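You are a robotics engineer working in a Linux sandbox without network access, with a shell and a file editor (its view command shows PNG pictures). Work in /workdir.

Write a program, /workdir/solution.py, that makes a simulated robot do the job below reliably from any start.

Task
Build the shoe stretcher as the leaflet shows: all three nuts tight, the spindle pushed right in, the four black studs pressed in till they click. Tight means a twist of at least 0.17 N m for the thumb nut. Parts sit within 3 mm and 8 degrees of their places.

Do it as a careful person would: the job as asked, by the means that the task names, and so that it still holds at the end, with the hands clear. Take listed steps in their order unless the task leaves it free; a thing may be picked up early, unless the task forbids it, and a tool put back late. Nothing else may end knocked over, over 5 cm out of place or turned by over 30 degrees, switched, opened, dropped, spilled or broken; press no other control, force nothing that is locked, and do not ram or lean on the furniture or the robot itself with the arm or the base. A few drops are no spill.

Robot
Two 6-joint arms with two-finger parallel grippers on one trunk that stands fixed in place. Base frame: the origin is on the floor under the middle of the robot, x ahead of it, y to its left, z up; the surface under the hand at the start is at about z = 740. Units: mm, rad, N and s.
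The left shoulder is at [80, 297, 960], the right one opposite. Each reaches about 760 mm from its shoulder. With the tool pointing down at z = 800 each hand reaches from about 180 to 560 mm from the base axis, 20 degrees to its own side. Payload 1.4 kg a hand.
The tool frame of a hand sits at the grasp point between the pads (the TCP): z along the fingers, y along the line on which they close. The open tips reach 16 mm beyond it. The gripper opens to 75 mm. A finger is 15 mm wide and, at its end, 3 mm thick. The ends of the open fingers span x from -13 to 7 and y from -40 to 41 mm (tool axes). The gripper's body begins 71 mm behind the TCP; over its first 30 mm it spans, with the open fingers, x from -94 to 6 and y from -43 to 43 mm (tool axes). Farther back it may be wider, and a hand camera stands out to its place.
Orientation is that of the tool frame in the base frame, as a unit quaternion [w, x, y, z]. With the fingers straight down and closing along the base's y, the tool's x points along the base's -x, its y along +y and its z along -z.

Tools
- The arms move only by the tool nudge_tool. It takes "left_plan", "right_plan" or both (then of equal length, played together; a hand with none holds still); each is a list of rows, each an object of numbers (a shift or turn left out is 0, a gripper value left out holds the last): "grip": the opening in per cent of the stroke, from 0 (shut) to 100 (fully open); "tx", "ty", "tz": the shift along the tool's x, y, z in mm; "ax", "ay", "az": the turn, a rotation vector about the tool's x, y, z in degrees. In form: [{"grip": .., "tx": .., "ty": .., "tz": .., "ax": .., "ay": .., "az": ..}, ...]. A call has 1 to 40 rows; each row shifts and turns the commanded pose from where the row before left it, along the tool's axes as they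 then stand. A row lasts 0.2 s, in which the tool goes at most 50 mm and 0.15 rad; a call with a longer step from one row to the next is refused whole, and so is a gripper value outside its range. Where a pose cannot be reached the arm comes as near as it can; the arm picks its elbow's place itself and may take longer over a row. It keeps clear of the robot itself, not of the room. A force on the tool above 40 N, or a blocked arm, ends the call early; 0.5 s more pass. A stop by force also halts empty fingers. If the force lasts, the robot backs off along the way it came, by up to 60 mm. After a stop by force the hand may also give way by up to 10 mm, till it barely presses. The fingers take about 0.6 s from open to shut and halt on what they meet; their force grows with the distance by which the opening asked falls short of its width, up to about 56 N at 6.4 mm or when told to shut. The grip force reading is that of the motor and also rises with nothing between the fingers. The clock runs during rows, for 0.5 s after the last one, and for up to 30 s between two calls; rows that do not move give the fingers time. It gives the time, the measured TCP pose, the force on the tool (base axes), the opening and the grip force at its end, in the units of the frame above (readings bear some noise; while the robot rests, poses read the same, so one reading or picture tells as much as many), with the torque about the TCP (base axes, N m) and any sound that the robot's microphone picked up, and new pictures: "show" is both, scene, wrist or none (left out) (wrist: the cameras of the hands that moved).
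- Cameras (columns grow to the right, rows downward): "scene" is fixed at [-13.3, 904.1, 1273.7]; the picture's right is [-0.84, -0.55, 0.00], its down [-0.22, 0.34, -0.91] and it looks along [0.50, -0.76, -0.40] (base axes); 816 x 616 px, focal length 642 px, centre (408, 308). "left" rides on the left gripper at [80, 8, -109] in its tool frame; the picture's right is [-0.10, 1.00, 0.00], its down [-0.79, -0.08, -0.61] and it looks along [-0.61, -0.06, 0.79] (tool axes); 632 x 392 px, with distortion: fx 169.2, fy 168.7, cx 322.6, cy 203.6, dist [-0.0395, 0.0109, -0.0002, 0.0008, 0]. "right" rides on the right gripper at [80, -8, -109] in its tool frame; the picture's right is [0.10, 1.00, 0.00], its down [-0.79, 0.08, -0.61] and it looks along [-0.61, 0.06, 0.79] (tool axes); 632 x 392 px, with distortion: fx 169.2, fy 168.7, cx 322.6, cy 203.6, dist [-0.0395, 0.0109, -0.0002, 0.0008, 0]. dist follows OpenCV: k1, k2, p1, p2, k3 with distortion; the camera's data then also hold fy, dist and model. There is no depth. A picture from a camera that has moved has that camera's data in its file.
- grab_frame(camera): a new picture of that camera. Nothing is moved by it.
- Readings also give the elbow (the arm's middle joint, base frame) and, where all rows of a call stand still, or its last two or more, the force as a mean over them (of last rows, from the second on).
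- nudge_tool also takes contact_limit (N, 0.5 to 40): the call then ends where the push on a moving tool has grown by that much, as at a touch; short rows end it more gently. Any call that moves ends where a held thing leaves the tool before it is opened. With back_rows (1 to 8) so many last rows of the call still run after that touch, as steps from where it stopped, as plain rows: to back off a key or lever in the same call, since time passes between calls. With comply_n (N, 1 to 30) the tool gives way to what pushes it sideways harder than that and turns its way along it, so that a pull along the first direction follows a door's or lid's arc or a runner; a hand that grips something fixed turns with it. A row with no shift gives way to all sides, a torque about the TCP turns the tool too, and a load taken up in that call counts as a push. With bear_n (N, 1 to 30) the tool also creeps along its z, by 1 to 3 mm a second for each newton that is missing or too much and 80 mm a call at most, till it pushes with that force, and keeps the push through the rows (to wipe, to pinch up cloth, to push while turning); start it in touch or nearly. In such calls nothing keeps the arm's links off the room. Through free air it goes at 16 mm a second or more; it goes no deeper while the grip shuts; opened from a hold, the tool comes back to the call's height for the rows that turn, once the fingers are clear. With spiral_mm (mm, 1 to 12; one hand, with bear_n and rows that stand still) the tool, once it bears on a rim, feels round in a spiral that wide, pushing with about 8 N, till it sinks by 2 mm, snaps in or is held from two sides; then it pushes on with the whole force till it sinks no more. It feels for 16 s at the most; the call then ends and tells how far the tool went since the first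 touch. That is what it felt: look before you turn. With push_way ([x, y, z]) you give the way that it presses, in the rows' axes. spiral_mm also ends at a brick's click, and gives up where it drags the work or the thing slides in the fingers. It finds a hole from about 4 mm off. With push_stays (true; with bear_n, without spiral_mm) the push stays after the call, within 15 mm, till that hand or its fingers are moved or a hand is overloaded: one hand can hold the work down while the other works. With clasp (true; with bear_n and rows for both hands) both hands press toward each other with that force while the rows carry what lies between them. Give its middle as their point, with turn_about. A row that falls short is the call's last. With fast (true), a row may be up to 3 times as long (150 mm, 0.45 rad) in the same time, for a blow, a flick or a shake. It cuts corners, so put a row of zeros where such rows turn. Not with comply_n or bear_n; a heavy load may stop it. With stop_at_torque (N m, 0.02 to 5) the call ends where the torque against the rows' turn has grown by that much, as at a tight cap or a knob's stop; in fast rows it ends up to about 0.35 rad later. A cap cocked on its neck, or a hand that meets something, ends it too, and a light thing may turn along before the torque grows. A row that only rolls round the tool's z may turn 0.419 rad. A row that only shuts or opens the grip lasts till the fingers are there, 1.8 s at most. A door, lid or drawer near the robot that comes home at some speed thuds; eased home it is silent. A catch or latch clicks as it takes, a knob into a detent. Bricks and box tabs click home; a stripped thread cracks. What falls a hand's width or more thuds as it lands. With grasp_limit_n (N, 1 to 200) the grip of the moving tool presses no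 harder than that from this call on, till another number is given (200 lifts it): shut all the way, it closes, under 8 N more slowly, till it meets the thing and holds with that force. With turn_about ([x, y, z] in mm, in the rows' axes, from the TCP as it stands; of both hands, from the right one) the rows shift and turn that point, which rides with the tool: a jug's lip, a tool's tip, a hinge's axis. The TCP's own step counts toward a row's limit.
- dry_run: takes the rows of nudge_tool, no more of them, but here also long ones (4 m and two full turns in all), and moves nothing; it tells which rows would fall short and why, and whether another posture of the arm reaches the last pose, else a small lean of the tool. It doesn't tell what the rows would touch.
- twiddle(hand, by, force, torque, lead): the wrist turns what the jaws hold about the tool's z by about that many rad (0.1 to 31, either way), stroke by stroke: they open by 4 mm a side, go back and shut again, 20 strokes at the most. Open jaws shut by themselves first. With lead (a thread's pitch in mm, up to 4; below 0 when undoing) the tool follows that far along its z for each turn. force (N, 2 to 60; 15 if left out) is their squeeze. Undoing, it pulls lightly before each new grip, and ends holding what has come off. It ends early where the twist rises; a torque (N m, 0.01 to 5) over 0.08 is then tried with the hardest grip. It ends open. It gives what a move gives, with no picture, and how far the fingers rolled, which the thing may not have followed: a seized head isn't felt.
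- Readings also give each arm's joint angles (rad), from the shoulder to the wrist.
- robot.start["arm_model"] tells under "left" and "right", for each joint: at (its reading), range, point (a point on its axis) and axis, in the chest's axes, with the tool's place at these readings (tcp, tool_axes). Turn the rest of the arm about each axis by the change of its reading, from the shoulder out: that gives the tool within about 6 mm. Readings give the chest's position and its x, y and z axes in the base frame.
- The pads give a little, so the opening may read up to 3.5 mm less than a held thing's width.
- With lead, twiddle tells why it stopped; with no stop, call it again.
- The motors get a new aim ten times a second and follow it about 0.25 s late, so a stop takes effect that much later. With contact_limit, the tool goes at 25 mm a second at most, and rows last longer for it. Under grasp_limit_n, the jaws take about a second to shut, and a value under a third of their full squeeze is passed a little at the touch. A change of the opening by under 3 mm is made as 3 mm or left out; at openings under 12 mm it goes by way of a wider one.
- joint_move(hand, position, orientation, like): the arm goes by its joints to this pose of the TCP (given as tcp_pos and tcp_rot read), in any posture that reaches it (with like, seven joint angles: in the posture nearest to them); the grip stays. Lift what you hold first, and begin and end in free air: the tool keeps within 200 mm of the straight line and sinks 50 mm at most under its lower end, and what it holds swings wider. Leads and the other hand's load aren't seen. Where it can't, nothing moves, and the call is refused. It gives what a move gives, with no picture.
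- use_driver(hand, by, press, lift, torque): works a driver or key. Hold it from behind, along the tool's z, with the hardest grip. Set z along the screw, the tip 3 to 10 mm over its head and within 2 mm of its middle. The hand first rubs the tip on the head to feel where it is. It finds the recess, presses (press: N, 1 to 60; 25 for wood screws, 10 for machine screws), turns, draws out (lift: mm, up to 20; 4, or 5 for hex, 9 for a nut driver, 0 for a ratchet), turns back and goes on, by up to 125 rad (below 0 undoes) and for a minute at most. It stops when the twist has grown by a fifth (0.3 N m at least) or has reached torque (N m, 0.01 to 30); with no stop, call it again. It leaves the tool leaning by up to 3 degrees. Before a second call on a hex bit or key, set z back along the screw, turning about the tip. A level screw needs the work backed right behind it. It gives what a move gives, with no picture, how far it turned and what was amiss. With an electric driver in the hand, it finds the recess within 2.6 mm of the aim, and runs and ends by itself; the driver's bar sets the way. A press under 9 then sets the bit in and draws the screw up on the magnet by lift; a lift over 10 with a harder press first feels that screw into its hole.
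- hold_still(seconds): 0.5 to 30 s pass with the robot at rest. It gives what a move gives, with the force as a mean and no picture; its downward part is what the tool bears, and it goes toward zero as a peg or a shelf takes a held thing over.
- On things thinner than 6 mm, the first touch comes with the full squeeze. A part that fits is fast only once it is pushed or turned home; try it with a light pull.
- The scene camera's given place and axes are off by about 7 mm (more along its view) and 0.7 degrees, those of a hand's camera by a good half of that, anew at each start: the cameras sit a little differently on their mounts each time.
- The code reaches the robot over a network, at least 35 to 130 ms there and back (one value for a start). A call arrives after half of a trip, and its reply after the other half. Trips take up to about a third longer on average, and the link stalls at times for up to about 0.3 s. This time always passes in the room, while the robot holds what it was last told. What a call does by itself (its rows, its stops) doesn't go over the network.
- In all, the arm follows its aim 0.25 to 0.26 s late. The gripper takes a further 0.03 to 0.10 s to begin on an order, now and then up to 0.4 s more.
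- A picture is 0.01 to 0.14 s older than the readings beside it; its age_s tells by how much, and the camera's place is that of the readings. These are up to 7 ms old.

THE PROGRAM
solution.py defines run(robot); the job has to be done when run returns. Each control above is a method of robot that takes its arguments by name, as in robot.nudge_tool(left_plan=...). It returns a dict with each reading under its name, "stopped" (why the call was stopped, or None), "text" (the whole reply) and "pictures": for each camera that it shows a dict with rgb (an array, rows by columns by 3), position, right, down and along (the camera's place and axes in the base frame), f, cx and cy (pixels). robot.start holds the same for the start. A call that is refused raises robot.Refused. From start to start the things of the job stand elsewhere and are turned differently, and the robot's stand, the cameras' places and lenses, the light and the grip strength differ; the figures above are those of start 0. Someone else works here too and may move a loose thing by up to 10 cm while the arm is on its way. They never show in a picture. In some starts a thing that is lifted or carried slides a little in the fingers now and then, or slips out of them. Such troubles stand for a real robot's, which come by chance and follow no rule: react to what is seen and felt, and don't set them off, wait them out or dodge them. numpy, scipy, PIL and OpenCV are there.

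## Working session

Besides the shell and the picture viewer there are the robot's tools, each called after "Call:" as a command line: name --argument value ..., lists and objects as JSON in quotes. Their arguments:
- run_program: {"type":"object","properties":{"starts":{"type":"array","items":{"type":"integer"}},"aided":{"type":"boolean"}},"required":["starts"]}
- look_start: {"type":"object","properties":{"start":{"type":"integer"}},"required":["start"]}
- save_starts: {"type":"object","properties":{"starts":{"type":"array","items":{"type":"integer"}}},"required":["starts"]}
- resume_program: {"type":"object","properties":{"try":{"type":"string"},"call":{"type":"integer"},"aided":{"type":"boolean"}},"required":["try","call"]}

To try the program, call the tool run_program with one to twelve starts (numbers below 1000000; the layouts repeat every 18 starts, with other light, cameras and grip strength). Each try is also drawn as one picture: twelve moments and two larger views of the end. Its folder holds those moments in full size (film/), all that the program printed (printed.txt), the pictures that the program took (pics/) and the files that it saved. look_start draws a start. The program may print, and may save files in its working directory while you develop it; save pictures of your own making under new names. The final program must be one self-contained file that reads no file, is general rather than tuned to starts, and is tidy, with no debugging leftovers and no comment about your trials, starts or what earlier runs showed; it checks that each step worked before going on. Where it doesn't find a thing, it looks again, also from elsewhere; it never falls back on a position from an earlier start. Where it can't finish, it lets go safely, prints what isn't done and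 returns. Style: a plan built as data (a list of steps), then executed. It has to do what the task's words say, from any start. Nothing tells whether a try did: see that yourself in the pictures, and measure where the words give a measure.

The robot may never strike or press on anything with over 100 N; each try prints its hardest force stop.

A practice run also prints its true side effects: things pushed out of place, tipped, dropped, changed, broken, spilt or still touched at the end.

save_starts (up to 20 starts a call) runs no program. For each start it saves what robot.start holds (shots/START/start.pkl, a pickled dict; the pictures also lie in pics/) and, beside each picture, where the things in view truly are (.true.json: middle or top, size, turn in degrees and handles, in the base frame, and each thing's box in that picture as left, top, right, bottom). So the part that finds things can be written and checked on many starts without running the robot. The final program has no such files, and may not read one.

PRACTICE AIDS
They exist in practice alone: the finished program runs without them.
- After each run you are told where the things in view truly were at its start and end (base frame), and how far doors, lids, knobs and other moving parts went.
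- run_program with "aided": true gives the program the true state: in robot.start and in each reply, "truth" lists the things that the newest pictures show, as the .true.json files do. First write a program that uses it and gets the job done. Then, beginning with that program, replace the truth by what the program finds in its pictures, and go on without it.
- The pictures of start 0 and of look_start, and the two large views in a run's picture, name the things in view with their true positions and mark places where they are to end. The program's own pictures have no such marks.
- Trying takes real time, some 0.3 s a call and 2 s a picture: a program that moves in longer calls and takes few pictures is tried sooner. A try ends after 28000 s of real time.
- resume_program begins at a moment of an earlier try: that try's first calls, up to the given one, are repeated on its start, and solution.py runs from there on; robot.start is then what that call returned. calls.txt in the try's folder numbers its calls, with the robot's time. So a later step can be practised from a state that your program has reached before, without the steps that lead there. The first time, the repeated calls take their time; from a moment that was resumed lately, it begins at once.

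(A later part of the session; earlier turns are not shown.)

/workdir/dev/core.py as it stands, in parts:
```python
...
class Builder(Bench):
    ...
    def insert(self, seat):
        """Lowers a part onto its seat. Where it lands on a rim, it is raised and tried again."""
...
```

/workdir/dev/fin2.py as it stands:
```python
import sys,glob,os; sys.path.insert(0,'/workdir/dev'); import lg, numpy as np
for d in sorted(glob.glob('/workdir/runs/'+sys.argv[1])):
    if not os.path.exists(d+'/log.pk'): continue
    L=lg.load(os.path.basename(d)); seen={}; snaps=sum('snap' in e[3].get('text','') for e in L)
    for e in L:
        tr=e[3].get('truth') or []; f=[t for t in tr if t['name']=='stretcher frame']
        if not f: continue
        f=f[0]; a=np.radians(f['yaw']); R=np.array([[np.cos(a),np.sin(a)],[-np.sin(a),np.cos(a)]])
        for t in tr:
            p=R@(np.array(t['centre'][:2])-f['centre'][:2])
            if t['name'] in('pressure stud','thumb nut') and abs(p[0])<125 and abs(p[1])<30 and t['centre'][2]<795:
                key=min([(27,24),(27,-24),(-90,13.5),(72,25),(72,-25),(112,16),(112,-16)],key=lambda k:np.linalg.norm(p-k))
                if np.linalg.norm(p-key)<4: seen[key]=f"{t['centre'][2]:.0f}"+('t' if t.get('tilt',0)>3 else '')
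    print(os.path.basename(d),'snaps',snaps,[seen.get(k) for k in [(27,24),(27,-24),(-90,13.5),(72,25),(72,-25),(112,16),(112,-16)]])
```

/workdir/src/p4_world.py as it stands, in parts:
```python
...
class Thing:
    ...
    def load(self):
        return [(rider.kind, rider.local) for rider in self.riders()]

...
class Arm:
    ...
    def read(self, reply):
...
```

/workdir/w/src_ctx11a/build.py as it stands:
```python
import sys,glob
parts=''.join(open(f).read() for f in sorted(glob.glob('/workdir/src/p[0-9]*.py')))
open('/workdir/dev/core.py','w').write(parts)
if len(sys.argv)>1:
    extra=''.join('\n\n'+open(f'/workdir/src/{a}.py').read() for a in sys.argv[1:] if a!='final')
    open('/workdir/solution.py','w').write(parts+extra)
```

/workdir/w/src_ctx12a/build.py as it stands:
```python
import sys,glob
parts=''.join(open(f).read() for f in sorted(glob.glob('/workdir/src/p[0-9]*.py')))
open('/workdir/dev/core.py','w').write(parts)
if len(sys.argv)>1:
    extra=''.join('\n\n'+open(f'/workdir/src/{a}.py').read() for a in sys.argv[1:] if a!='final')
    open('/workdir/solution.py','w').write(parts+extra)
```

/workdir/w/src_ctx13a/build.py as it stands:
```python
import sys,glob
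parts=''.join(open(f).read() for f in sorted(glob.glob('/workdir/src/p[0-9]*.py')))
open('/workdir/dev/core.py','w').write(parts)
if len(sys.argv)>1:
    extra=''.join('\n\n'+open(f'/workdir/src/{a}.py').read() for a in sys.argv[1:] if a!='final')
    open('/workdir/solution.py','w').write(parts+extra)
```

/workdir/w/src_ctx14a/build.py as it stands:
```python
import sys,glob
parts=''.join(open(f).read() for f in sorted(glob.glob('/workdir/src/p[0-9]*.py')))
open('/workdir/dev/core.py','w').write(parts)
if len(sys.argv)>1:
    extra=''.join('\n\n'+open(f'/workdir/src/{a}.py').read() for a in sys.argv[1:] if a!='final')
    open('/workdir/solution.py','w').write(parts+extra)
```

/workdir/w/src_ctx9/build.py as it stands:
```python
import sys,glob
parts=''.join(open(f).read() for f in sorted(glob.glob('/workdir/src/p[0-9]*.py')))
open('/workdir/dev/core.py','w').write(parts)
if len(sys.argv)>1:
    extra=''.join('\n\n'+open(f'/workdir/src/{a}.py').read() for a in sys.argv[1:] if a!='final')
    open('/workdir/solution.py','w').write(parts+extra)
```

```bash
cd /workdir/src; python build.py final; cd ..; cp -r src w/src_ctx14b; cp solution.py w/final_v1.py; grep -n "open(\|pickle\|truth\|import \|print(" solution.py; tail -62 solution.py
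```

```text
8:import contextlib
9:import copy
10:import itertools
11:import re
12:from dataclasses import dataclass
13:from functools import cached_property, partial
15:import cv2
16:import numpy as np
17:from scipy.interpolate import PchipInterpolator
18:from scipy.spatial import ConvexHull, HalfspaceIntersection
19:from scipy.spatial.transform import Rotation
1925:                print(f"While withdrawing: {trouble}.")
2395:            print(f"Done: {name}.")
2398:            print(f"Setback ({name}): {trouble}.")
2406:            print("Not done:", "; ".join(name for name, *_ in PLAN[number:]))


# ---------------------------------------------------------------- the plan

TOES = {"right toe": -1, "left toe": 1}


def toe_seat(kind, side):
    return Seat(kind, TOE_PLACES[kind], 47, pivot=(TOE_HOLE[0], side * TOE_HOLE[1], 0))


def pocket_seat(kind, x, entry, release, corner):
    return Seat(kind, shift(x, 0, 4), entry, release, guides=tuple(TOES), corner=corner, tapped=True)


def nut_seat(x, y, z):
    return Seat("nut", shift(x, y, z), 12, 6, 6)


def stud_seat(toe, side, x, y, z):
    return Seat("stud", TOE_PLACES[toe] @ shift(x, side * y, z - 6), 6, 1.5, guides=(toe,), tapped=True, clicks=True)


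PLAN = [
    ("look over the table", Builder.survey),
    ("lay the frame", Builder.lay_frame),
    *((f"fit the {toe} block", Builder.fit, toe_seat(toe, side)) for toe, side in TOES.items()),
    ("fit the wedge", Builder.fit, pocket_seat("wedge", 71, 36, 10, (-1, 1, 0))),
    ("fit the bearing", Builder.fit, pocket_seat("bearing", 27.3, 31, 13, (1, 2, 0))),
    ("fit the heel block", Builder.fit, Seat("heel", shift(-92.1, 0, 4), 46, pivot=(2.1, 13.5, 0))),
    ("fit the link plate", Builder.fit, Seat("link", shift(27, 0, 35), 16, 10, tapped=True)),
    ("tighten the right nut", Builder.tighten, nut_seat(27, -24, 39)),
    ("tighten the left nut", Builder.tighten, nut_seat(27, 24, 39)),
    ("tighten the heel nut", Builder.tighten, nut_seat(-90, 13.5, 38)),
    ("push the spindle in", Builder.push_spindle, Seat("spindle", shift(-47, 0, 18.3), 170, way_out=(-1, 0, 0))),
    *((f"press the {row} stud into the {toe} block", Builder.fit, stud_seat(toe, side, *socket))
      for row, socket in zip(("rear", "front"), TOE_SOCKETS) for toe, side in TOES.items()),
]
ATTEMPTS = 8


def carry_out(builder, name, operation, *details):
    """Does one step, beginning it again after each setback. True when it is done."""
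    for builder.setbacks in range(ATTEMPTS):
        try:
            if builder.setbacks:
                builder.recover()
            operation(builder, *details)
            print(f"Done: {name}.")
            return True
        except Exception as trouble:
            print(f"Setback ({name}): {trouble}.")
    return False


def run(robot):
    builder = Builder(robot)
    for number, step in enumerate(PLAN):
        if not carry_out(builder, *step):
            print("Not done:", "; ".join(name for name, *_ in PLAN[number:]))
            break
    builder.withdraw()
```

Call:
run_program --starts '[113,115,122,123,124,125,126,128,134,136,138,139]'

```text
start 113: the program ran to its end; ended at 1123 s after 616 calls; force stops 0; side effects: none; picture: runs/031_start113/film.png
truly, at the start (base frame, mm): stretcher frame middle [557.0, -126.0, 766.0], turned 47.0 degrees; left toe block middle [616.0, -358.0, 758.0], turned -94.0 degrees; right toe block middle [498.0, -361.0, 758.0], turned -107.0 degrees; brass bearing middle [653.0, 147.0, 755.0], turned -141.0 degrees; wedge middle [683.0, 309.0, 760.0], turned 178.0 degrees; heel block middle [317.0, 33.0, 757.0], turned -33.0 degrees; link plate middle [526.0, 125.0, 760.0], turned 0.0 degrees; spindle middle [586.0, 204.0, 764.0], turned -90.0 degrees; pressure stud middle [340.0, -242.0, 758.0], turned -91.0 degrees; pressure stud middle [339.0, -278.0, 758.0], turned -91.0 degrees; pressure stud middle [339.0, -314.0, 758.0], turned -91.0 degrees; pressure stud middle [338.0, -350.0, 758.0], turned -91.0 degrees; thumb nut middle [315.0, -129.0, 747.0], turned -78.0 degrees; thumb nut middle [521.0, -261.0, 747.0], turned -80.0 degrees; thumb nut middle [397.0, -379.0, 747.0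], turned -102.0 degrees; black plug middle [312.0, -648.0, 746.0], turned -90.0 degrees
truly, at the end (base frame, mm): stretcher frame middle [412.0, 4.0, 766.0], turned -93.0 degrees; left toe block middle [429.0, -77.0, 762.0], turned -93.0 degrees; right toe block middle [386.0, -76.0, 762.0], turned -92.0 degrees; brass bearing middle [410.0, -23.0, 759.0], turned -93.0 degrees; wedge middle [408.0, -68.0, 764.0], turned -93.0 degrees; heel block middle [415.0, 95.0, 761.0], turned -92.0 degrees; link plate middle [411.0, -23.0, 777.0], turned 87.0 degrees; spindle middle [414.0, 49.0, 758.0], turned -93.0 degrees; pressure stud middle [383.0, -68.0, 783.0], turned 132.0 degrees; pressure stud middle [433.0, -70.0, 783.0], turned 178.0 degrees; pressure stud middle [391.0, -108.0, 779.0], turned -47.0 degrees; pressure stud middle [422.0, -109.0, 779.0], turned 132.0 degrees; thumb nut middle [387.0, -22.0, 786.0], turned -69.0 degrees; thumb nut middle [434.0, -24.0, 786.0], turned -20.0 degrees; thumb nut middle [429.0, 93.0, 785.0], turned 108.0 degrees; plug block middle [336.0, -296.0, 747.0], turned -91.0 degrees
Done: look over the table.
Done: lay the frame.
Done: fit the right toe block.
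Done: fit the left toe block.
Done: fit the wedge.
Done: fit the bearing.
Done: fit the heel block.
Done: fit the link plate.
Done: tighten the right nut.
Done: tighten the left nut.
Done: tighten the heel nut.
Done: push the spindle in.
Done: press the rear stud into the right toe block.
Done: press the rear stud into the left toe block.
Done: press the front stud into the right toe block.
Done: press the front stud into the left toe block.

start 115: the program ran to its end; ended at 1202 s after 625 calls; force stops 0; side effects: none; picture: runs/031_start115/film.png
truly, at the start (base frame, mm): stretcher frame middle [461.0, -177.0, 766.0], turned -177.0 degrees; left toe block middle [657.0, -302.0, 758.0], turned -91.0 degrees; right toe block middle [565.0, -386.0, 758.0], turned -87.0 degrees; brass bearing middle [763.0, 200.0, 755.0], turned -20.0 degrees; wedge middle [385.0, 340.0, 760.0], turned 176.0 degrees; heel block middle [561.0, -92.0, 757.0], turned 165.0 degrees; link plate middle [496.0, 68.0, 760.0], turned 9.0 degrees; spindle middle [544.0, 156.0, 764.0], turned -81.0 degrees; pressure stud middle [376.0, -353.0, 758.0], turned -90.0 degrees; pressure stud middle [375.0, -389.0, 758.0], turned -90.0 degrees; pressure stud middle [375.0, -425.0, 758.0], turned -90.0 degrees; pressure stud middle [375.0, -461.0, 758.0], turned -90.0 degrees; thumb nut middle [538.0, -283.0, 747.0], turned -149.0 degrees; thumb nut middle [371.0, -242.0, 747.0], turned -93.0 degrees; thumb nut middle [479.0, -417.0, 747.0], turned -117.0 degrees; black plug middle [362.0, -698.0, 746.0], turned -90.0 degrees
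truly, at the end (base frame, mm): stretcher frame middle [379.0, -23.0, 766.0], turned -83.0 degrees; left toe block middle [411.0, -100.0, 762.0], turned -82.0 degrees; right toe block middle [368.0, -106.0, 762.0], turned -82.0 degrees; brass bearing middle [383.0, -50.0, 759.0], turned 97.0 degrees; wedge middle [389.0, -95.0, 764.0], turned -83.0 degrees; heel block middle [367.0, 68.0, 761.0], turned -84.0 degrees; link plate middle [382.0, -50.0, 777.0], turned 97.0 degrees; spindle middle [373.0, 22.0, 758.0], turned -83.0 degrees; pressure stud middle [363.0, -98.0, 783.0], turned -113.0 degrees; pressure stud middle [413.0, -92.0, 783.0], turned -68.0 degrees; pressure stud middle [378.0, -137.0, 779.0], turned 128.0 degrees; pressure stud middle [410.0, -133.0, 779.0], turned -68.0 degrees; thumb nut middle [406.0, -47.0, 786.0], turned -124.0 degrees; thumb nut middle [359.0, -53.0, 786.0], turned -148.0 degrees; thumb nut middle [381.0, 68.0, 785.0], turned -12.0 degrees; plug block middle [372.0, -407.0, 747.0], turned -91.0 degrees
Done: look over the table.
Done: lay the frame.
Done: fit the right toe block.
Done: fit the left toe block.
Done: fit the wedge.
Done: fit the bearing.
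Done: fit the heel block.
Done: fit the link plate.
Done: tighten the right nut.
Done: tighten the left nut.
Done: tighten the heel nut.
Done: push the spindle in.
Done: press the rear stud into the right toe block.
Done: press the rear stud into the left toe block.
Done: press the front stud into the right toe block.
Done: press the front stud into the left toe block.

start 122: the program ran to its end; ended at 1161 s after 680 calls; force stops 0; side effects: none; picture: runs/031_start122/film.png
truly, at the start (base frame, mm): stretcher frame middle [339.0, 54.0, 766.0], turned 114.0 degrees; left toe block middle [659.0, -290.0, 758.0], turned -61.0 degrees; right toe block middle [484.0, -362.0, 758.0], turned -73.0 degrees; brass bearing middle [446.0, -41.0, 755.0], turned 40.0 degrees; wedge middle [393.0, 250.0, 760.0], turned -128.0 degrees; heel block middle [440.0, -159.0, 757.0], turned -147.0 degrees; link plate middle [498.0, 209.0, 760.0], turned -15.0 degrees; spindle middle [579.0, 268.0, 764.0], turned -105.0 degrees; pressure stud middle [345.0, -198.0, 758.0], turned -117.0 degrees; pressure stud middle [329.0, -230.0, 758.0], turned -117.0 degrees; pressure stud middle [313.0, -262.0, 758.0], turned -117.0 degrees; pressure stud middle [297.0, -294.0, 758.0], turned -117.0 degrees; thumb nut middle [412.0, -240.0, 747.0], turned -40.0 degrees; thumb nut middle [517.0, -259.0, 747.0], turned -30.0 degrees; thumb nut middle [372.0, -427.0, 747.0], turned -98.0 degrees; plug block middle [321.0, -246.0, 747.0], turned -117.0 degrees
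truly, at the end (base frame, mm): stretcher frame middle [341.0, 21.0, 766.0], turned -96.0 degrees; left toe block middle [355.0, -62.0, 762.0], turned -95.0 degrees; right toe block middle [311.0, -57.0, 762.0], turned -95.0 degrees; brass bearing middle [338.0, -6.0, 759.0], turned 83.0 degrees; wedge middle [333.0, -51.0, 764.0], turned -99.0 degrees; heel block middle [350.0, 112.0, 761.0], turned -96.0 degrees; link plate middle [337.0, -7.0, 777.0], turned 85.0 degrees; spindle middle [345.0, 66.0, 758.0], turned -95.0 degrees; pressure stud middle [309.0, -49.0, 783.0], turned -36.0 degrees; pressure stud middle [359.0, -54.0, 783.0], turned 130.0 degrees; pressure stud middle [314.0, -90.0, 779.0], turned -155.0 degrees; pressure stud middle [346.0, -93.0, 779.0], turned 115.0 degrees; thumb nut middle [314.0, -4.0, 786.0], turned -131.0 degrees; thumb nut middle [362.0, -9.0, 786.0], turned 127.0 degrees; thumb nut middle [363.0, 109.0, 785.0], turned 1.0 degrees; plug block middle [318.0, -247.0, 747.0], turned -117.0 degrees
Done: look over the table.
Done: lay the frame.
Done: fit the right toe block.
Done: fit the left toe block.
Done: fit the wedge.
Done: fit the bearing.
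Setback (fit the heel block): the heel did not go in.
Done: fit the heel block.
Done: fit the link plate.
Done: tighten the right nut.
Done: tighten the left nut.
Setback (tighten the heel nut): the nut did not go in.
Done: tighten the heel nut.
Done: push the spindle in.
Done: press the rear stud into the right toe block.
Done: press the rear stud into the left toe block.
Done: press the front stud into the right toe block.
Done: press the front stud into the left toe block.

start 123: the program ran to its end; ended at 1309 s after 753 calls; force stops 0; side effects: none; picture: runs/031_start123/film.png
truly, at the start (base frame, mm): stretcher frame middle [243.0, -5.0, 766.0], turned 91.0 degrees; left toe block middle [560.0, -98.0, 758.0], turned -89.0 degrees; right toe block middle [453.0, -248.0, 758.0], turned -97.0 degrees; brass bearing middle [522.0, 131.0, 755.0], turned 155.0 degrees; wedge middle [363.0, 43.0, 760.0], turned -15.0 degrees; heel block middle [413.0, 120.0, 757.0], turned 177.0 degrees; link plate middle [504.0, 271.0, 760.0], turned -9.0 degrees; spindle middle [576.0, 340.0, 764.0], turned -99.0 degrees; pressure stud middle [379.0, -232.0, 758.0], turned -90.0 degrees; pressure stud middle [378.0, -268.0, 758.0], turned -90.0 degrees; pressure stud middle [378.0, -304.0, 758.0], turned -90.0 degrees; pressure stud middle [378.0, -340.0, 758.0], turned -90.0 degrees; thumb nut middle [372.0, -26.0, 747.0], turned -65.0 degrees; thumb nut middle [263.0, -194.0, 747.0], turned 120.0 degrees; thumb nut middle [310.0, -193.0, 747.0], turned -103.0 degrees; plug block middle [378.0, -286.0, 747.0], turned -90.0 degrees
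truly, at the end (base frame, mm): stretcher frame middle [296.0, 20.0, 766.0], turned -81.0 degrees; left toe block middle [330.0, -56.0, 762.0], turned -80.0 degrees; right toe block middle [288.0, -63.0, 762.0], turned -81.0 degrees; brass bearing middle [300.0, -7.0, 759.0], turned 99.0 degrees; wedge middle [307.0, -51.0, 764.0], turned -81.0 degrees; heel block middle [282.0, 110.0, 761.0], turned -81.0 degrees; link plate middle [301.0, -7.0, 777.0], turned 99.0 degrees; spindle middle [289.0, 65.0, 758.0], turned -81.0 degrees; pressure stud middle [283.0, -55.0, 783.0], turned -171.0 degrees; pressure stud middle [333.0, -48.0, 783.0], turned -36.0 degrees; pressure stud middle [298.0, -93.0, 779.0], turned -140.0 degrees; pressure stud middle [331.0, -89.0, 779.0], turned -81.0 degrees; thumb nut middle [295.0, 111.0, 785.0], turned -161.0 degrees; thumb nut middle [324.0, -3.0, 786.0], turned -35.0 degrees; thumb nut middle [277.0, -11.0, 786.0], turned 147.0 degrees; plug block middle [375.0, -286.0, 747.0], turned -90.0 degrees
Done: look over the table.
Done: lay the frame.
Done: fit the right toe block.
Done: fit the left toe block.
Done: fit the wedge.
Done: fit the bearing.
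Setback (fit the heel block): the heel did not go in.
Done: fit the heel block.
Done: fit the link plate.
Done: tighten the right nut.
Done: tighten the left nut.
Done: tighten the heel nut.
Done: push the spindle in.
Done: press the rear stud into the right toe block.
Done: press the rear stud into the left toe block.
Done: press the front stud into the right toe block.
Done: press the front stud into the left toe block.

start 124: the program ran to its end; ended at 1197 s after 637 calls; force stops 0; side effects: none; picture: runs/031_start124/film.png
truly, at the start (base frame, mm): stretcher frame middle [459.0, 90.0, 766.0], turned 93.0 degrees; left toe block middle [602.0, -234.0, 758.0], turned -75.0 degrees; right toe block middle [512.0, -218.0, 758.0], turned -94.0 degrees; brass bearing middle [305.0, 73.0, 755.0], turned -159.0 degrees; wedge middle [289.0, 358.0, 760.0], turned -129.0 degrees; heel block middle [363.0, 264.0, 757.0], turned -7.0 degrees; link plate middle [525.0, 283.0, 760.0], turned 20.0 degrees; spindle middle [556.0, 379.0, 764.0], turned -70.0 degrees; pressure stud middle [294.0, -161.0, 758.0], turned -90.0 degrees; pressure stud middle [294.0, -197.0, 758.0], turned -90.0 degrees; pressure stud middle [294.0, -233.0, 758.0], turned -90.0 degrees; pressure stud middle [294.0, -269.0, 758.0], turned -90.0 degrees; thumb nut middle [348.0, -124.0, 747.0], turned -39.0 degrees; thumb nut middle [382.0, -181.0, 747.0], turned 106.0 degrees; thumb nut middle [496.0, -372.0, 747.0], turned -173.0 degrees; plug block middle [294.0, -215.0, 747.0], turned -90.0 degrees
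truly, at the end (base frame, mm): stretcher frame middle [389.0, 74.0, 766.0], turned -82.0 degrees; left toe block middle [422.0, -3.0, 762.0], turned -82.0 degrees; right toe block middle [379.0, -9.0, 762.0], turned -82.0 degrees; brass bearing middle [392.0, 48.0, 759.0], turned 98.0 degrees; wedge middle [399.0, 3.0, 764.0], turned -82.0 degrees; heel block middle [377.0, 165.0, 761.0], turned -82.0 degrees; link plate middle [393.0, 47.0, 777.0], turned 98.0 degrees; spindle middle [384.0, 119.0, 758.0], turned -82.0 degrees; pressure stud middle [374.0, -1.0, 783.0], turned 173.0 degrees; pressure stud middle [424.0, 6.0, 783.0], turned 128.0 degrees; pressure stud middle [389.0, -39.0, 779.0], turned -111.0 degrees; pressure stud middle [420.0, -35.0, 779.0], turned -53.0 degrees; thumb nut middle [369.0, 43.0, 786.0], turned 51.0 degrees; thumb nut middle [417.0, 50.0, 786.0], turned 26.0 degrees; thumb nut middle [390.0, 165.0, 785.0], turned -128.0 degrees; plug block middle [292.0, -216.0, 747.0], turned -90.0 degrees
Done: look over the table.
Setback (lay the frame): the frame slipped out.
Done: lay the frame.
Done: fit the right toe block.
Done: fit the left toe block.
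Done: fit the wedge.
Done: fit the bearing.
Done: fit the heel block.
Done: fit the link plate.
Done: tighten the right nut.
Done: tighten the left nut.
Done: tighten the heel nut.
Done: push the spindle in.
Done: press the rear stud into the right toe block.
Done: press the rear stud into the left toe block.
Done: press the front stud into the right toe block.
Done: press the front stud into the left toe block.

start 125: the program ran to its end; ended at 1046 s after 578 calls; force stops 0; side effects: none; picture: runs/031_start125/film.png
truly, at the start (base frame, mm): stretcher frame middle [427.0, 1.0, 766.0], turned 24.0 degrees; left toe block middle [607.0, -265.0, 758.0], turned -107.0 degrees; right toe block middle [491.0, -349.0, 758.0], turned -91.0 degrees; brass bearing middle [299.0, 217.0, 755.0], turned 163.0 degrees; wedge middle [348.0, 223.0, 760.0], turned 73.0 degrees; heel block middle [275.0, 129.0, 757.0], turned 161.0 degrees; link plate middle [512.0, 160.0, 760.0], turned 11.0 degrees; spindle middle [556.0, 250.0, 764.0], turned -79.0 degrees; pressure stud middle [290.0, -169.0, 758.0], turned -82.0 degrees; pressure stud middle [295.0, -205.0, 758.0], turned -82.0 degrees; pressure stud middle [300.0, -240.0, 758.0], turned -82.0 degrees; pressure stud middle [305.0, -276.0, 758.0], turned -82.0 degrees; thumb nut middle [466.0, -201.0, 747.0], turned -96.0 degrees; thumb nut middle [361.0, -195.0, 747.0], turned 145.0 degrees; thumb nut middle [415.0, -336.0, 747.0], turned -41.0 degrees; plug block middle [298.0, -222.0, 747.0], turned -82.0 degrees
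truly, at the end (base frame, mm): stretcher frame middle [385.0, 28.0, 766.0], turned -79.0 degrees; left toe block middle [422.0, -47.0, 762.0], turned -79.0 degrees; right toe block middle [379.0, -55.0, 762.0], turned -79.0 degrees; brass bearing middle [390.0, 1.0, 759.0], turned 101.0 degrees; wedge middle [399.0, -43.0, 764.0], turned -81.0 degrees; heel block middle [368.0, 118.0, 761.0], turned -80.0 degrees; link plate middle [390.0, 2.0, 777.0], turned 101.0 degrees; spindle middle [377.0, 73.0, 758.0], turned -79.0 degrees; pressure stud middle [374.0, -48.0, 783.0], turned -139.0 degrees; pressure stud middle [423.0, -39.0, 783.0], turned 176.0 degrees; pressure stud middle [390.0, -86.0, 779.0], turned 146.0 degrees; pressure stud middle [422.0, -80.0, 779.0], turned -125.0 degrees; thumb nut middle [414.0, 6.0, 786.0], turned -41.0 degrees; thumb nut middle [367.0, -3.0, 786.0], turned 134.0 degrees; thumb nut middle [382.0, 119.0, 785.0], turned 149.0 degrees; plug block middle [295.0, -223.0, 747.0], turned -82.0 degrees
Done: look over the table.
Done: lay the frame.
Done: fit the right toe block.
Done: fit the left toe block.
Done: fit the wedge.
Done: fit the bearing.
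Done: fit the heel block.
Done: fit the link plate.
Done: tighten the right nut.
Done: tighten the left nut.
Done: tighten the heel nut.
Done: push the spindle in.
Done: press the rear stud into the right toe block.
Done: press the rear stud into the left toe block.
Done: press the front stud into the right toe block.
Done: press the front stud into the left toe block.

start 126: the program ran to its end; ended at 1334 s after 729 calls; force stops 0; side effects: none; picture: runs/031_start126/film.png
truly, at the start (base frame, mm): stretcher frame middle [473.0, 122.0, 766.0], turned -100.0 degrees; left toe block middle [648.0, -169.0, 758.0], turned -105.0 degrees; right toe block middle [549.0, -120.0, 758.0], turned -106.0 degrees; brass bearing middle [715.0, 503.0, 755.0], turned -21.0 degrees; wedge middle [409.0, 319.0, 760.0], turned 163.0 degrees; heel block middle [481.0, 387.0, 757.0], turned -124.0 degrees; link plate middle [592.0, 283.0, 760.0], turned -3.0 degrees; spindle middle [658.0, 359.0, 764.0], turned -93.0 degrees; pressure stud middle [334.0, -91.0, 758.0], turned -90.0 degrees; pressure stud middle [334.0, -127.0, 758.0], turned -90.0 degrees; pressure stud middle [334.0, -163.0, 758.0], turned -90.0 degrees; pressure stud middle [333.0, -199.0, 758.0], turned -90.0 degrees; thumb nut middle [424.0, -143.0, 747.0], turned 97.0 degrees; thumb nut middle [421.0, -74.0, 747.0], turned 131.0 degrees; thumb nut middle [477.0, -318.0, 747.0], turned -124.0 degrees; black plug middle [362.0, -498.0, 746.0], turned -90.0 degrees
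truly, at the end (base frame, mm): stretcher frame middle [357.0, 118.0, 766.0], turned -92.0 degrees; left toe block middle [376.0, 38.0, 762.0], turned -92.0 degrees; right toe block middle [333.0, 39.0, 762.0], turned -92.0 degrees; brass bearing middle [357.0, 98.0, 759.0], turned -91.0 degrees; wedge middle [355.0, 47.0, 764.0], turned -92.0 degrees; heel block middle [359.0, 210.0, 761.0], turned -91.0 degrees; link plate middle [356.0, 92.0, 777.0], turned -92.0 degrees; spindle middle [358.0, 164.0, 758.0], turned -91.0 degrees; pressure stud middle [330.0, 47.0, 783.0], turned 134.0 degrees; pressure stud middle [380.0, 46.0, 783.0], turned -32.0 degrees; pressure stud middle [338.0, 7.0, 779.0], turned -77.0 degrees; pressure stud middle [370.0, 6.0, 779.0], turned 134.0 degrees; thumb nut middle [380.0, 90.0, 786.0], turned -102.0 degrees; thumb nut middle [332.0, 92.0, 786.0], turned -53.0 degrees; thumb nut middle [373.0, 208.0, 785.0], turned -34.0 degrees; plug block middle [332.0, -147.0, 747.0], turned -91.0 degrees
Done: look over the table.
Done: lay the frame.
Done: fit the right toe block.
Done: fit the left toe block.
Done: fit the wedge.
Done: fit the bearing.
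Done: fit the heel block.
Done: fit the link plate.
Done: tighten the right nut.
Setback (tighten the left nut): the nut is not on its seat.
Done: tighten the left nut.
Done: tighten the heel nut.
Done: push the spindle in.
Done: press the rear stud into the right toe block.
Done: press the rear stud into the left toe block.
Done: press the front stud into the right toe block.
Done: press the front stud into the left toe block.

start 128: the program ran to its end; ended at 1056 s after 611 calls; force stops 0; side effects: none; picture: runs/031_start128/film.png
truly, at the start (base frame, mm): stretcher frame middle [317.0, -83.0, 766.0], turned -145.0 degrees; left toe block middle [466.0, -279.0, 758.0], turned -94.0 degrees; right toe block middle [398.0, -293.0, 758.0], turned -94.0 degrees; brass bearing middle [231.0, 43.0, 755.0], turned -143.0 degrees; wedge middle [252.0, 250.0, 760.0], turned 16.0 degrees; heel block middle [307.0, 354.0, 757.0], turned -64.0 degrees; link plate middle [412.0, 89.0, 760.0], turned 7.0 degrees; spindle middle [463.0, 175.0, 764.0], turned -83.0 degrees; pressure stud middle [199.0, -232.0, 758.0], turned -66.0 degrees; pressure stud middle [214.0, -265.0, 758.0], turned -66.0 degrees; pressure stud middle [228.0, -298.0, 758.0], turned -66.0 degrees; pressure stud middle [243.0, -330.0, 758.0], turned -66.0 degrees; thumb nut middle [329.0, -205.0, 747.0], turned -92.0 degrees; thumb nut middle [337.0, -253.0, 747.0], turned -27.0 degrees; thumb nut middle [332.0, -363.0, 747.0], turned -6.0 degrees; plug block middle [221.0, -281.0, 747.0], turned -66.0 degrees
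truly, at the end (base frame, mm): stretcher frame middle [310.0, -19.0, 766.0], turned -76.0 degrees; left toe block middle [350.0, -92.0, 762.0], turned -76.0 degrees; right toe block middle [309.0, -103.0, 762.0], turned -77.0 degrees; brass bearing middle [317.0, -46.0, 759.0], turned -76.0 degrees; wedge middle [328.0, -90.0, 764.0], turned -77.0 degrees; heel block middle [288.0, 70.0, 761.0], turned -77.0 degrees; link plate middle [316.0, -45.0, 777.0], turned 104.0 degrees; spindle middle [300.0, 25.0, 758.0], turned -76.0 degrees; pressure stud middle [303.0, -96.0, 783.0], turned 29.0 degrees; pressure stud middle [352.0, -84.0, 783.0], turned 105.0 degrees; pressure stud middle [321.0, -132.0, 779.0], turned 111.0 degrees; pressure stud middle [352.0, -125.0, 779.0], turned 89.0 degrees; thumb nut middle [294.0, -51.0, 786.0], turned -168.0 degrees; thumb nut middle [340.0, -40.0, 786.0], turned -99.0 degrees; thumb nut middle [302.0, 71.0, 785.0], turned 32.0 degrees; plug block middle [220.0, -280.0, 747.0], turned -65.0 degrees
Done: look over the table.
Done: lay the frame.
Done: fit the right toe block.
Done: fit the left toe block.
Done: fit the wedge.
Done: fit the bearing.
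Done: fit the heel block.
Done: fit the link plate.
Done: tighten the right nut.
Done: tighten the left nut.
Setback (tighten the heel nut): the nut slipped out.
Done: tighten the heel nut.
Done: push the spindle in.
Done: press the rear stud into the right toe block.
Done: press the rear stud into the left toe block.
Done: press the front stud into the right toe block.
Done: press the front stud into the left toe block.

start 134: the program ran to its end; ended at 1363 s after 612 calls; force stops 0; side effects: none; picture: runs/031_start134/film.png
truly, at the start (base frame, mm): stretcher frame middle [545.0, 51.0, 766.0], turned 105.0 degrees; left toe block middle [721.0, -159.0, 758.0], turned -66.0 degrees; right toe block middle [587.0, -254.0, 758.0], turned -74.0 degrees; brass bearing middle [437.0, 97.0, 755.0], turned 12.0 degrees; wedge middle [484.0, 262.0, 760.0], turned 172.0 degrees; heel block middle [422.0, -10.0, 757.0], turned 87.0 degrees; link plate middle [613.0, 263.0, 760.0], turned -25.0 degrees; spindle middle [703.0, 309.0, 764.0], turned -115.0 degrees; pressure stud middle [408.0, -144.0, 758.0], turned -77.0 degrees; pressure stud middle [416.0, -179.0, 758.0], turned -77.0 degrees; pressure stud middle [424.0, -214.0, 758.0], turned -77.0 degrees; pressure stud middle [432.0, -249.0, 758.0], turned -77.0 degrees; thumb nut middle [603.0, -128.0, 747.0], turned 72.0 degrees; thumb nut middle [450.0, -310.0, 747.0], turned -164.0 degrees; thumb nut middle [557.0, -434.0, 747.0], turned 139.0 degrees; black plug middle [412.0, -598.0, 746.0], turned -90.0 degrees
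truly, at the end (base frame, mm): stretcher frame middle [407.0, 74.0, 766.0], turned -90.0 degrees; left toe block middle [430.0, -6.0, 762.0], turned -89.0 degrees; right toe block middle [386.0, -7.0, 762.0], turned -90.0 degrees; brass bearing middle [406.0, 47.0, 759.0], turned -90.0 degrees; wedge middle [407.0, 3.0, 764.0], turned -90.0 degrees; heel block middle [407.0, 166.0, 761.0], turned -89.0 degrees; link plate middle [407.0, 47.0, 777.0], turned -90.0 degrees; spindle middle [703.0, 309.0, 764.0], turned -115.0 degrees; pressure stud middle [408.0, -144.0, 758.0], turned -77.0 degrees; pressure stud middle [416.0, -179.0, 758.0], turned -77.0 degrees; pressure stud middle [424.0, -214.0, 758.0], turned -77.0 degrees; pressure stud middle [432.0, -249.0, 758.0], turned -77.0 degrees; thumb nut middle [384.0, 47.0, 786.0], turned 140.0 degrees; thumb nut middle [432.0, 47.0, 786.0], turned 162.0 degrees; thumb nut middle [420.0, 164.0, 785.0], turned -113.0 degrees; black plug middle [412.0, -598.0, 746.0], turned -90.0 degrees
Done: look over the table.
Done: lay the frame.
Done: fit the right toe block.
Done: fit the left toe block.
Done: fit the wedge.
Done: fit the bearing.
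Done: fit the heel block.
Done: fit the link plate.
Done: tighten the right nut.
Done: tighten the left nut.
Setback (tighten the heel nut): the nut slipped out.
Done: tighten the heel nut.
Setback (push the spindle in): there is no way to bring the spindle.
Setback (push the spindle in): there is no way to bring the spindle.
Setback (push the spindle in): there is no way to bring the spindle.
Setback (push the spindle in): there is no way to bring the spindle.
Setback (push the spindle in): there is no way to bring the spindle.
Setback (push the spindle in): there is no way to bring the spindle.
Setback (push the spindle in): there is no way to bring the spindle.
Setback (push the spindle in): there is no way to bring the spindle.
Not done: push the spindle in; press the rear stud into the right toe block; press the rear stud into the left toe block; press the front stud into the right toe block; press the front stud into the left toe block

start 136: the program ran to its end; ended at 1421 s after 775 calls; force stops 0; side effects: none; picture: runs/031_start136/film.png
truly, at the start (base frame, mm): stretcher frame middle [500.0, 65.0, 766.0], turned 56.0 degrees; left toe block middle [578.0, -276.0, 758.0], turned -90.0 degrees; right toe block middle [510.0, -284.0, 758.0], turned -90.0 degrees; brass bearing middle [337.0, 227.0, 755.0], turned 73.0 degrees; wedge middle [331.0, 77.0, 760.0], turned 8.0 degrees; heel block middle [384.0, 377.0, 757.0], turned 3.0 degrees; link plate middle [506.0, 250.0, 760.0], turned -4.0 degrees; spindle middle [572.0, 325.0, 764.0], turned -94.0 degrees; pressure stud middle [305.0, -184.0, 758.0], turned -89.0 degrees; pressure stud middle [306.0, -220.0, 758.0], turned -89.0 degrees; pressure stud middle [306.0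, -256.0, 758.0], turned -89.0 degrees; pressure stud middle [307.0, -292.0, 758.0], turned -89.0 degrees; thumb nut middle [386.0, -129.0, 747.0], turned -72.0 degrees; thumb nut middle [397.0, -325.0, 747.0], turned 113.0 degrees; thumb nut middle [511.0, -421.0, 747.0], turned -6.0 degrees; plug block middle [306.0, -238.0, 747.0], turned -89.0 degrees
truly, at the end (base frame, mm): stretcher frame middle [398.0, 77.0, 766.0], turned -90.0 degrees; left toe block middle [421.0, -3.0, 762.0], turned -89.0 degrees; right toe block middle [377.0, -3.0, 762.0], turned -89.0 degrees; wedge middle [399.0, 5.0, 764.0], turned -91.0 degrees; heel block middle [397.0, 169.0, 761.0], turned -90.0 degrees; link plate middle [398.0, 50.0, 777.0], turned 91.0 degrees; spindle middle [398.0, 123.0, 758.0], turned -90.0 degrees; pressure stud middle [373.0, 5.0, 783.0], turned 121.0 degrees; pressure stud middle [424.0, 6.0, 783.0], turned -59.0 degrees; pressure stud middle [383.0, -35.0, 779.0], turned -119.0 degrees; pressure stud middle [415.0, -35.0, 779.0], turned 166.0 degrees; thumb nut middle [374.0, 50.0, 786.0], turned 4.0 degrees; thumb nut middle [422.0, 50.0, 786.0], turned 22.0 degrees; thumb nut middle [411.0, 167.0, 785.0], turned 169.0 degrees; plug block middle [304.0, -239.0, 747.0], turned -90.0 degrees; spindle board middle [524.0, 319.0, 753.0], turned -93.0 degrees
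Done: look over the table.
Done: lay the frame.
Done: fit the right toe block.
Done: fit the left toe block.
Done: fit the wedge.
Done: fit the bearing.
Done: fit the heel block.
Done: fit the link plate.
Done: tighten the right nut.
Done: tighten the left nut.
Done: tighten the heel nut.
Setback (push the spindle in): the fingers did not close properly on the spindle.
Setback (push the spindle in): the spindle did not go into the heel block.
Done: push the spindle in.
Done: press the rear stud into the right toe block.
Done: press the rear stud into the left toe block.
Done: press the front stud into the right toe block.
Done: press the front stud into the left toe block.

start 138: the program ran to its end; ended at 1171 s after 654 calls; force stops 0; side effects: none; picture: runs/031_start138/film.png
truly, at the start (base frame, mm): stretcher frame middle [540.0, -91.0, 766.0], turned 117.0 degrees; left toe block middle [731.0, -337.0, 758.0], turned -106.0 degrees; right toe block middle [532.0, -331.0, 758.0], turned -82.0 degrees; brass bearing middle [343.0, 121.0, 755.0], turned -103.0 degrees; wedge middle [336.0, -33.0, 760.0], turned 41.0 degrees; heel block middle [402.0, 191.0, 757.0], turned -24.0 degrees; link plate middle [577.0, 171.0, 760.0], turned -21.0 degrees; spindle middle [663.0, 223.0, 764.0], turned -111.0 degrees; pressure stud middle [344.0, -305.0, 758.0], turned -90.0 degrees; pressure stud middle [344.0, -341.0, 758.0], turned -90.0 degrees; pressure stud middle [344.0, -377.0, 758.0], turned -90.0 degrees; pressure stud middle [344.0, -413.0, 758.0], turned -90.0 degrees; thumb nut middle [466.0, -248.0, 747.0], turned 13.0 degrees; thumb nut middle [449.0, -377.0, 747.0], turned 102.0 degrees; thumb nut middle [476.0, -453.0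, 747.0], turned 56.0 degrees; plug block middle [344.0, -359.0, 747.0], turned -90.0 degrees
truly, at the end (base frame, mm): stretcher frame middle [417.0, -27.0, 766.0], turned -91.0 degrees; left toe block middle [437.0, -108.0, 762.0], turned -91.0 degrees; right toe block middle [393.0, -107.0, 762.0], turned -91.0 degrees; brass bearing middle [416.0, -54.0, 759.0], turned -91.0 degrees; wedge middle [415.0, -98.0, 764.0], turned -92.0 degrees; heel block middle [420.0, 65.0, 761.0], turned -91.0 degrees; link plate middle [416.0, -53.0, 777.0], turned -91.0 degrees; spindle middle [418.0, 19.0, 758.0], turned -92.0 degrees; pressure stud middle [390.0, -99.0, 783.0], turned 134.0 degrees; pressure stud middle [441.0, -100.0, 783.0], turned -136.0 degrees; pressure stud middle [398.0, -139.0, 779.0], turned -31.0 degrees; pressure stud middle [431.0, -140.0, 779.0], turned -76.0 degrees; thumb nut middle [393.0, -53.0, 786.0], turned -63.0 degrees; thumb nut middle [441.0, -54.0, 786.0], turned -2.0 degrees; thumb nut middle [433.0, 63.0, 785.0], turned 53.0 degrees; plug block middle [341.0, -358.0, 747.0], turned -90.0 degrees
Done: look over the table.
Done: lay the frame.
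Done: fit the right toe block.
Done: fit the left toe block.
Done: fit the wedge.
Done: fit the bearing.
Done: fit the heel block.
Done: fit the link plate.
Done: tighten the right nut.
Done: tighten the left nut.
Done: tighten the heel nut.
Setback (push the spindle in): the spindle did not go into the heel block.
Setback (push the spindle in): the spindle did not go into the heel block.
Done: push the spindle in.
Done: press the rear stud into the right toe block.
Done: press the rear stud into the left toe block.
Done: press the front stud into the right toe block.
Done: press the front stud into the left toe block.

start 139: the program ran to its end; ended at 1199 s after 678 calls; force stops 0; side effects: none; picture: runs/031_start139/film.png
truly, at the start (base frame, mm): stretcher frame middle [379.0, -18.0, 766.0], turned -122.0 degrees; left toe block middle [636.0, -282.0, 758.0], turned -82.0 degrees; right toe block middle [542.0, -281.0, 758.0], turned -86.0 degrees; brass bearing middle [519.0, 39.0, 755.0], turned 56.0 degrees; wedge middle [691.0, 176.0, 760.0], turned 61.0 degrees; heel block middle [609.0, -132.0, 757.0], turned 64.0 degrees; link plate middle [560.0, 140.0, 760.0], turned -3.0 degrees; spindle middle [625.0, 216.0, 764.0], turned -93.0 degrees; pressure stud middle [375.0, -195.0, 758.0], turned -76.0 degrees; pressure stud middle [384.0, -230.0, 758.0], turned -76.0 degrees; pressure stud middle [392.0, -264.0, 758.0], turned -76.0 degrees; pressure stud middle [401.0, -299.0, 758.0], turned -76.0 degrees; thumb nut middle [528.0, -148.0, 747.0], turned -131.0 degrees; thumb nut middle [486.0, -315.0, 747.0], turned 19.0 degrees; thumb nut middle [455.0, -438.0, 747.0], turned 64.0 degrees; plug block middle [388.0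, -247.0, 747.0], turned -76.0 degrees
truly, at the end (base frame, mm): stretcher frame middle [362.0, 12.0, 766.0], turned -88.0 degrees; left toe block middle [385.0, -68.0, 762.0], turned -88.0 degrees; right toe block middle [342.0, -69.0, 762.0], turned -88.0 degrees; brass bearing middle [362.0, -16.0, 759.0], turned 91.0 degrees; wedge middle [363.0, -61.0, 764.0], turned -89.0 degrees; heel block middle [359.0, 104.0, 761.0], turned -88.0 degrees; link plate middle [362.0, -15.0, 777.0], turned -88.0 degrees; spindle middle [361.0, 58.0, 758.0], turned -88.0 degrees; pressure stud middle [338.0, -62.0, 783.0], turned 151.0 degrees; pressure stud middle [389.0, -60.0, 783.0], turned -163.0 degrees; pressure stud middle [348.0, -101.0, 779.0], turned 122.0 degrees; pressure stud middle [381.0, -100.0, 779.0], turned 121.0 degrees; thumb nut middle [338.0, -16.0, 786.0], turned -168.0 degrees; thumb nut middle [386.0, -15.0, 786.0], turned -52.0 degrees; thumb nut middle [373.0, 102.0, 785.0], turned -166.0 degrees; plug block middle [384.0, -248.0, 747.0], turned -76.0 degrees
Done: look over the table.
Done: lay the frame.
Done: fit the right toe block.
Done: fit the left toe block.
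Done: fit the wedge.
Done: fit the bearing.
Done: fit the heel block.
Done: fit the link plate.
Done: tighten the right nut.
Done: tighten the left nut.
Done: tighten the heel nut.
Done: push the spindle in.
Done: press the rear stud into the right toe block.
Done: press the rear stud into the left toe block.
Done: press the front stud into the right toe block.
Done: press the front stud into the left toe block.
```

```bash
cd /workdir; export OMP_NUM_THREADS=1 OPENBLAS_NUM_THREADS=1; ls runs/031_start126 runs/031_start126/pics | head -20; ls runs/031_start126/pics | wc -l; cat > dev/fin3.py <<'E'
# history of a part's place in frame axes
import sys,glob,os,re; sys.path.insert(0,'/workdir/dev'); import lg, numpy as np
name=sys.argv[2]
for d in sorted(glob.glob('/workdir/runs/'+sys.argv[1])):
    if not os.path.exists(d+'/log.pk'): continue
    L=lg.load(os.path.basename(d)); steps=[(int(m[1]),m[2]) for m in re.finditer(r'=== #(\d+) \S+ \S+ (.*) \d',open(d+'/trace.txt').read())]; H={}
    for e in L:
        n={t['name']:t for t in e[3].get('truth') or []}
        if 'stretcher frame' in n and name in n:
            f,t=n['stretcher frame'],n[name]; a=np.radians(f['yaw']); R=np.array([[np.cos(a),np.sin(a)],[-np.sin(a),np.cos(a)]]); p=R@(np.array(t['centre'][:2])-f['centre'][:2])
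            if abs(p[1])<4 and abs(p[0])<100 and 757<t['centre'][2]<766: H.setdefault([s for k,s in steps if k<=e[0]][-1],[]).append(p[0])
    print(os.path.basename(d),' '.join(f'{k.split()[2][:4]}:{np.mean(v[:2]):.0f}>{np.mean(v[-2:]):.0f}' for k,v in H.items()))
E
(ulimit -v 3500000; timeout 400 python dev/fin3.py '0[23][078]_start*' 'brass bearing')
```

```text
runs/031_start126:
calls.txt
film
film.png
pics
printed.txt
solution.py

runs/031_start126/pics:
000_left.json
000_left.png
000_right.json
000_right.png
000_scene.json
000_scene.png
004_left.json
004_left.png
007_left.json
007_left.png
009_left.json
358
020_start1 bear:26>27
020_start17 
020_start2 
020_start6 bear:26>26
027_start18 bear:26>26 heel:26>26 link:26>26 righ:26>26 left:26>26 heel:26>26 spin:26>26 rear:26>26 rear:27>27 fron:26>26 fron:26>26
027_start19 bear:27>26 heel:26>26 link:26>26 righ:26>27 left:27>27 heel:27>27 spin:27>26 rear:26>26 rear:26>26 fron:26>26 fron:26>26
027_start20 bear:27>27 heel:27>27 link:27>27 righ:27>27
027_start21 bear:26>26 heel:26>26 link:26>26 righ:26>25 left:26>26 heel:26>25 spin:25>26 rear:26>26 rear:25>25 fron:25>25 fron:25>25
027_start23 bear:27>28 heel:28>28 link:28>28 righ:28>28
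027_start24 bear:27>26 heel:26>26 link:26>26 righ:26>25 left:26>26 heel:26>25 spin:25>26 rear:26>26 rear:26>27 fron:27>26 fron:26>27
027_start27 bear:25>25 heel:25>25 link:25>25 righ:25>25 left:24>26 heel:26>25 spin:25>28 rear:28>28 rear:28>28 fron:28>28 fron:28>28
027_start32 
027_start43 bear:26>26 heel:26>26 link:26>26 righ:26>26 left:26>25 heel:25>26
027_start44 
027_start48 bear:27>26 heel:26>26 link:26>26 righ:26>27 left:27>28 heel:28>27 spin:27>27 rear:27>28 rear:28>28 fron:28>28 fron:28>28
027_start49 bear:27>26 heel:26>26 link:26>26
028_start38 bear:24>23 heel:23>23 link:23>22 righ:22>23 left:23>22 heel:22>24 spin:24>24
028_start40 bear:26>24 heel:24>24 link:24>24 righ:24>24 left:24>24 heel:25>26 spin:26>26 rear:26>26 rear:26>26 fron:26>26 fron:26>26
028_start41 bear:26>27 heel:27>27 link:27>27 righ:27>26 left:27>27 heel:27>27 spin:27>26 rear:26>26 rear:26>26 fron:26>27 fron:26>27
028_start46 bear:27>25 heel:25>25 link:25>26 righ:26>26 left:26>25 heel:26>25 spin:25>27 rear:27>27 rear:27>27 fron:27>27 fron:28>28
028_start47 bear:26>25 heel:25>25 link:25>25 righ:25>26 left:26>27 heel:27>27 spin:27>27
028_start50 bear:26>26 heel:26>26 link:26>26 righ:26>26 left:26>27 heel:27>27 spin:27>28 rear:28>28 rear:28>28 fron:27>28 fron:27>27
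028_start51 bear:26>25 heel:25>25 link:25>24 righ:24>24 left:24>25 heel:25>25 spin:25>25 rear:25>25 rear:25>25 fron:25>25 fron:25>25
028_start52 bear:27>27 heel:27>27 link:27>27 righ:27>26 left:27>27 heel:27>26 spin:26>28 rear:28>28 rear:28>27 fron:27>27 fron:27>27
028_start53 bear:25>24 heel:24>24 link:24>24 righ:24>26 left:24>25 heel:25>25 spin:25>27 rear:27>27 rear:27>26 fron:26>26 fron:27>27
028_start61 bear:26>27 heel:27>27 link:27>27 righ:27>27 left:27>27 heel:27>27 spin:27>27 rear:27>27 rear:27>27 fron:27>27 fron:27>27
028_start62 
028_start67 bear:25>25 heel:25>25 link:25>25 righ:25>25 left:25>26
030_start54 bear:26>25 heel:25>25 link:25>25 righ:25>25 left:25>25 heel:25>24 spin:24>26 rear:26>26 rear:26>26 fron:26>26 fron:26>26
030_start55 bear:27>27 heel:27>27 link:27>26 righ:26>27 left:27>27 heel:27>27 spin:27>27 rear:27>27 rear:27>27 fron:27>27 fron:27>27
030_start56 bear:27>27 heel:27>27 link:27>27 righ:27>27 left:27>27 heel:27>27 spin:27>27 rear:27>27 rear:27>27 fron:28>27 fron:27>27
030_start57 bear:25>22 heel:22>22 link:22>22 righ:22>22 left:23>23 heel:23>24 spin:24>23 rear:23>23 rear:23>24 fron:24>24 fron:24>24
030_start58 bear:26>25 heel:25>25 link:25>25 righ:25>25 left:25>25 heel:25>26 spin:27>27 rear:27>27 rear:27>27 fron:27>27 fron:27>27
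030_start60 bear:27>26 heel:26>26 link:26>26 righ:26>26 left:25>26 heel:26>25 spin:25>27 rear:27>27 rear:27>27 fron:26>26 fron:26>27
030_start63 bear:26>26 heel:26>26 link:26>26 righ:26>26 left:27>27 heel:26>26 spin:26>26 rear:26>26 rear:26>26 fron:26>26 fron:26>26
030_start64 bear:26>26 heel:26>26 link:26>26 righ:26>26 left:26>26 heel:26>25 spin:25>27 rear:27>27 rear:27>27 fron:27>27 fron:27>27
030_start65 bear:27>26 heel:26>26 link:26>26 righ:26>26 left:26>26 heel:26>26 spin:26>27 rear:27>27 rear:27>27 fron:27>27 fron:26>26
030_start66 bear:26>24 heel:24>24 link:24>24 righ:24>25 left:24>25 heel:25>25 spin:25>27 rear:27>27 rear:27>27 fron:27>27 fron:27>27
030_start80 bear:27>26 heel:26>26 link:26>26 righ:26>27 left:27>26 heel:26>27 spin:27>27 rear:27>27 rear:27>27 fron:27>27 fron:27>27
030_start85 bear:26>25 heel:25>25 link:25>25 righ:25>25 left:25>26 heel:25>25 spin:25>28 rear:28>28 rear:28>28 fron:28>28 fron:27>27
```

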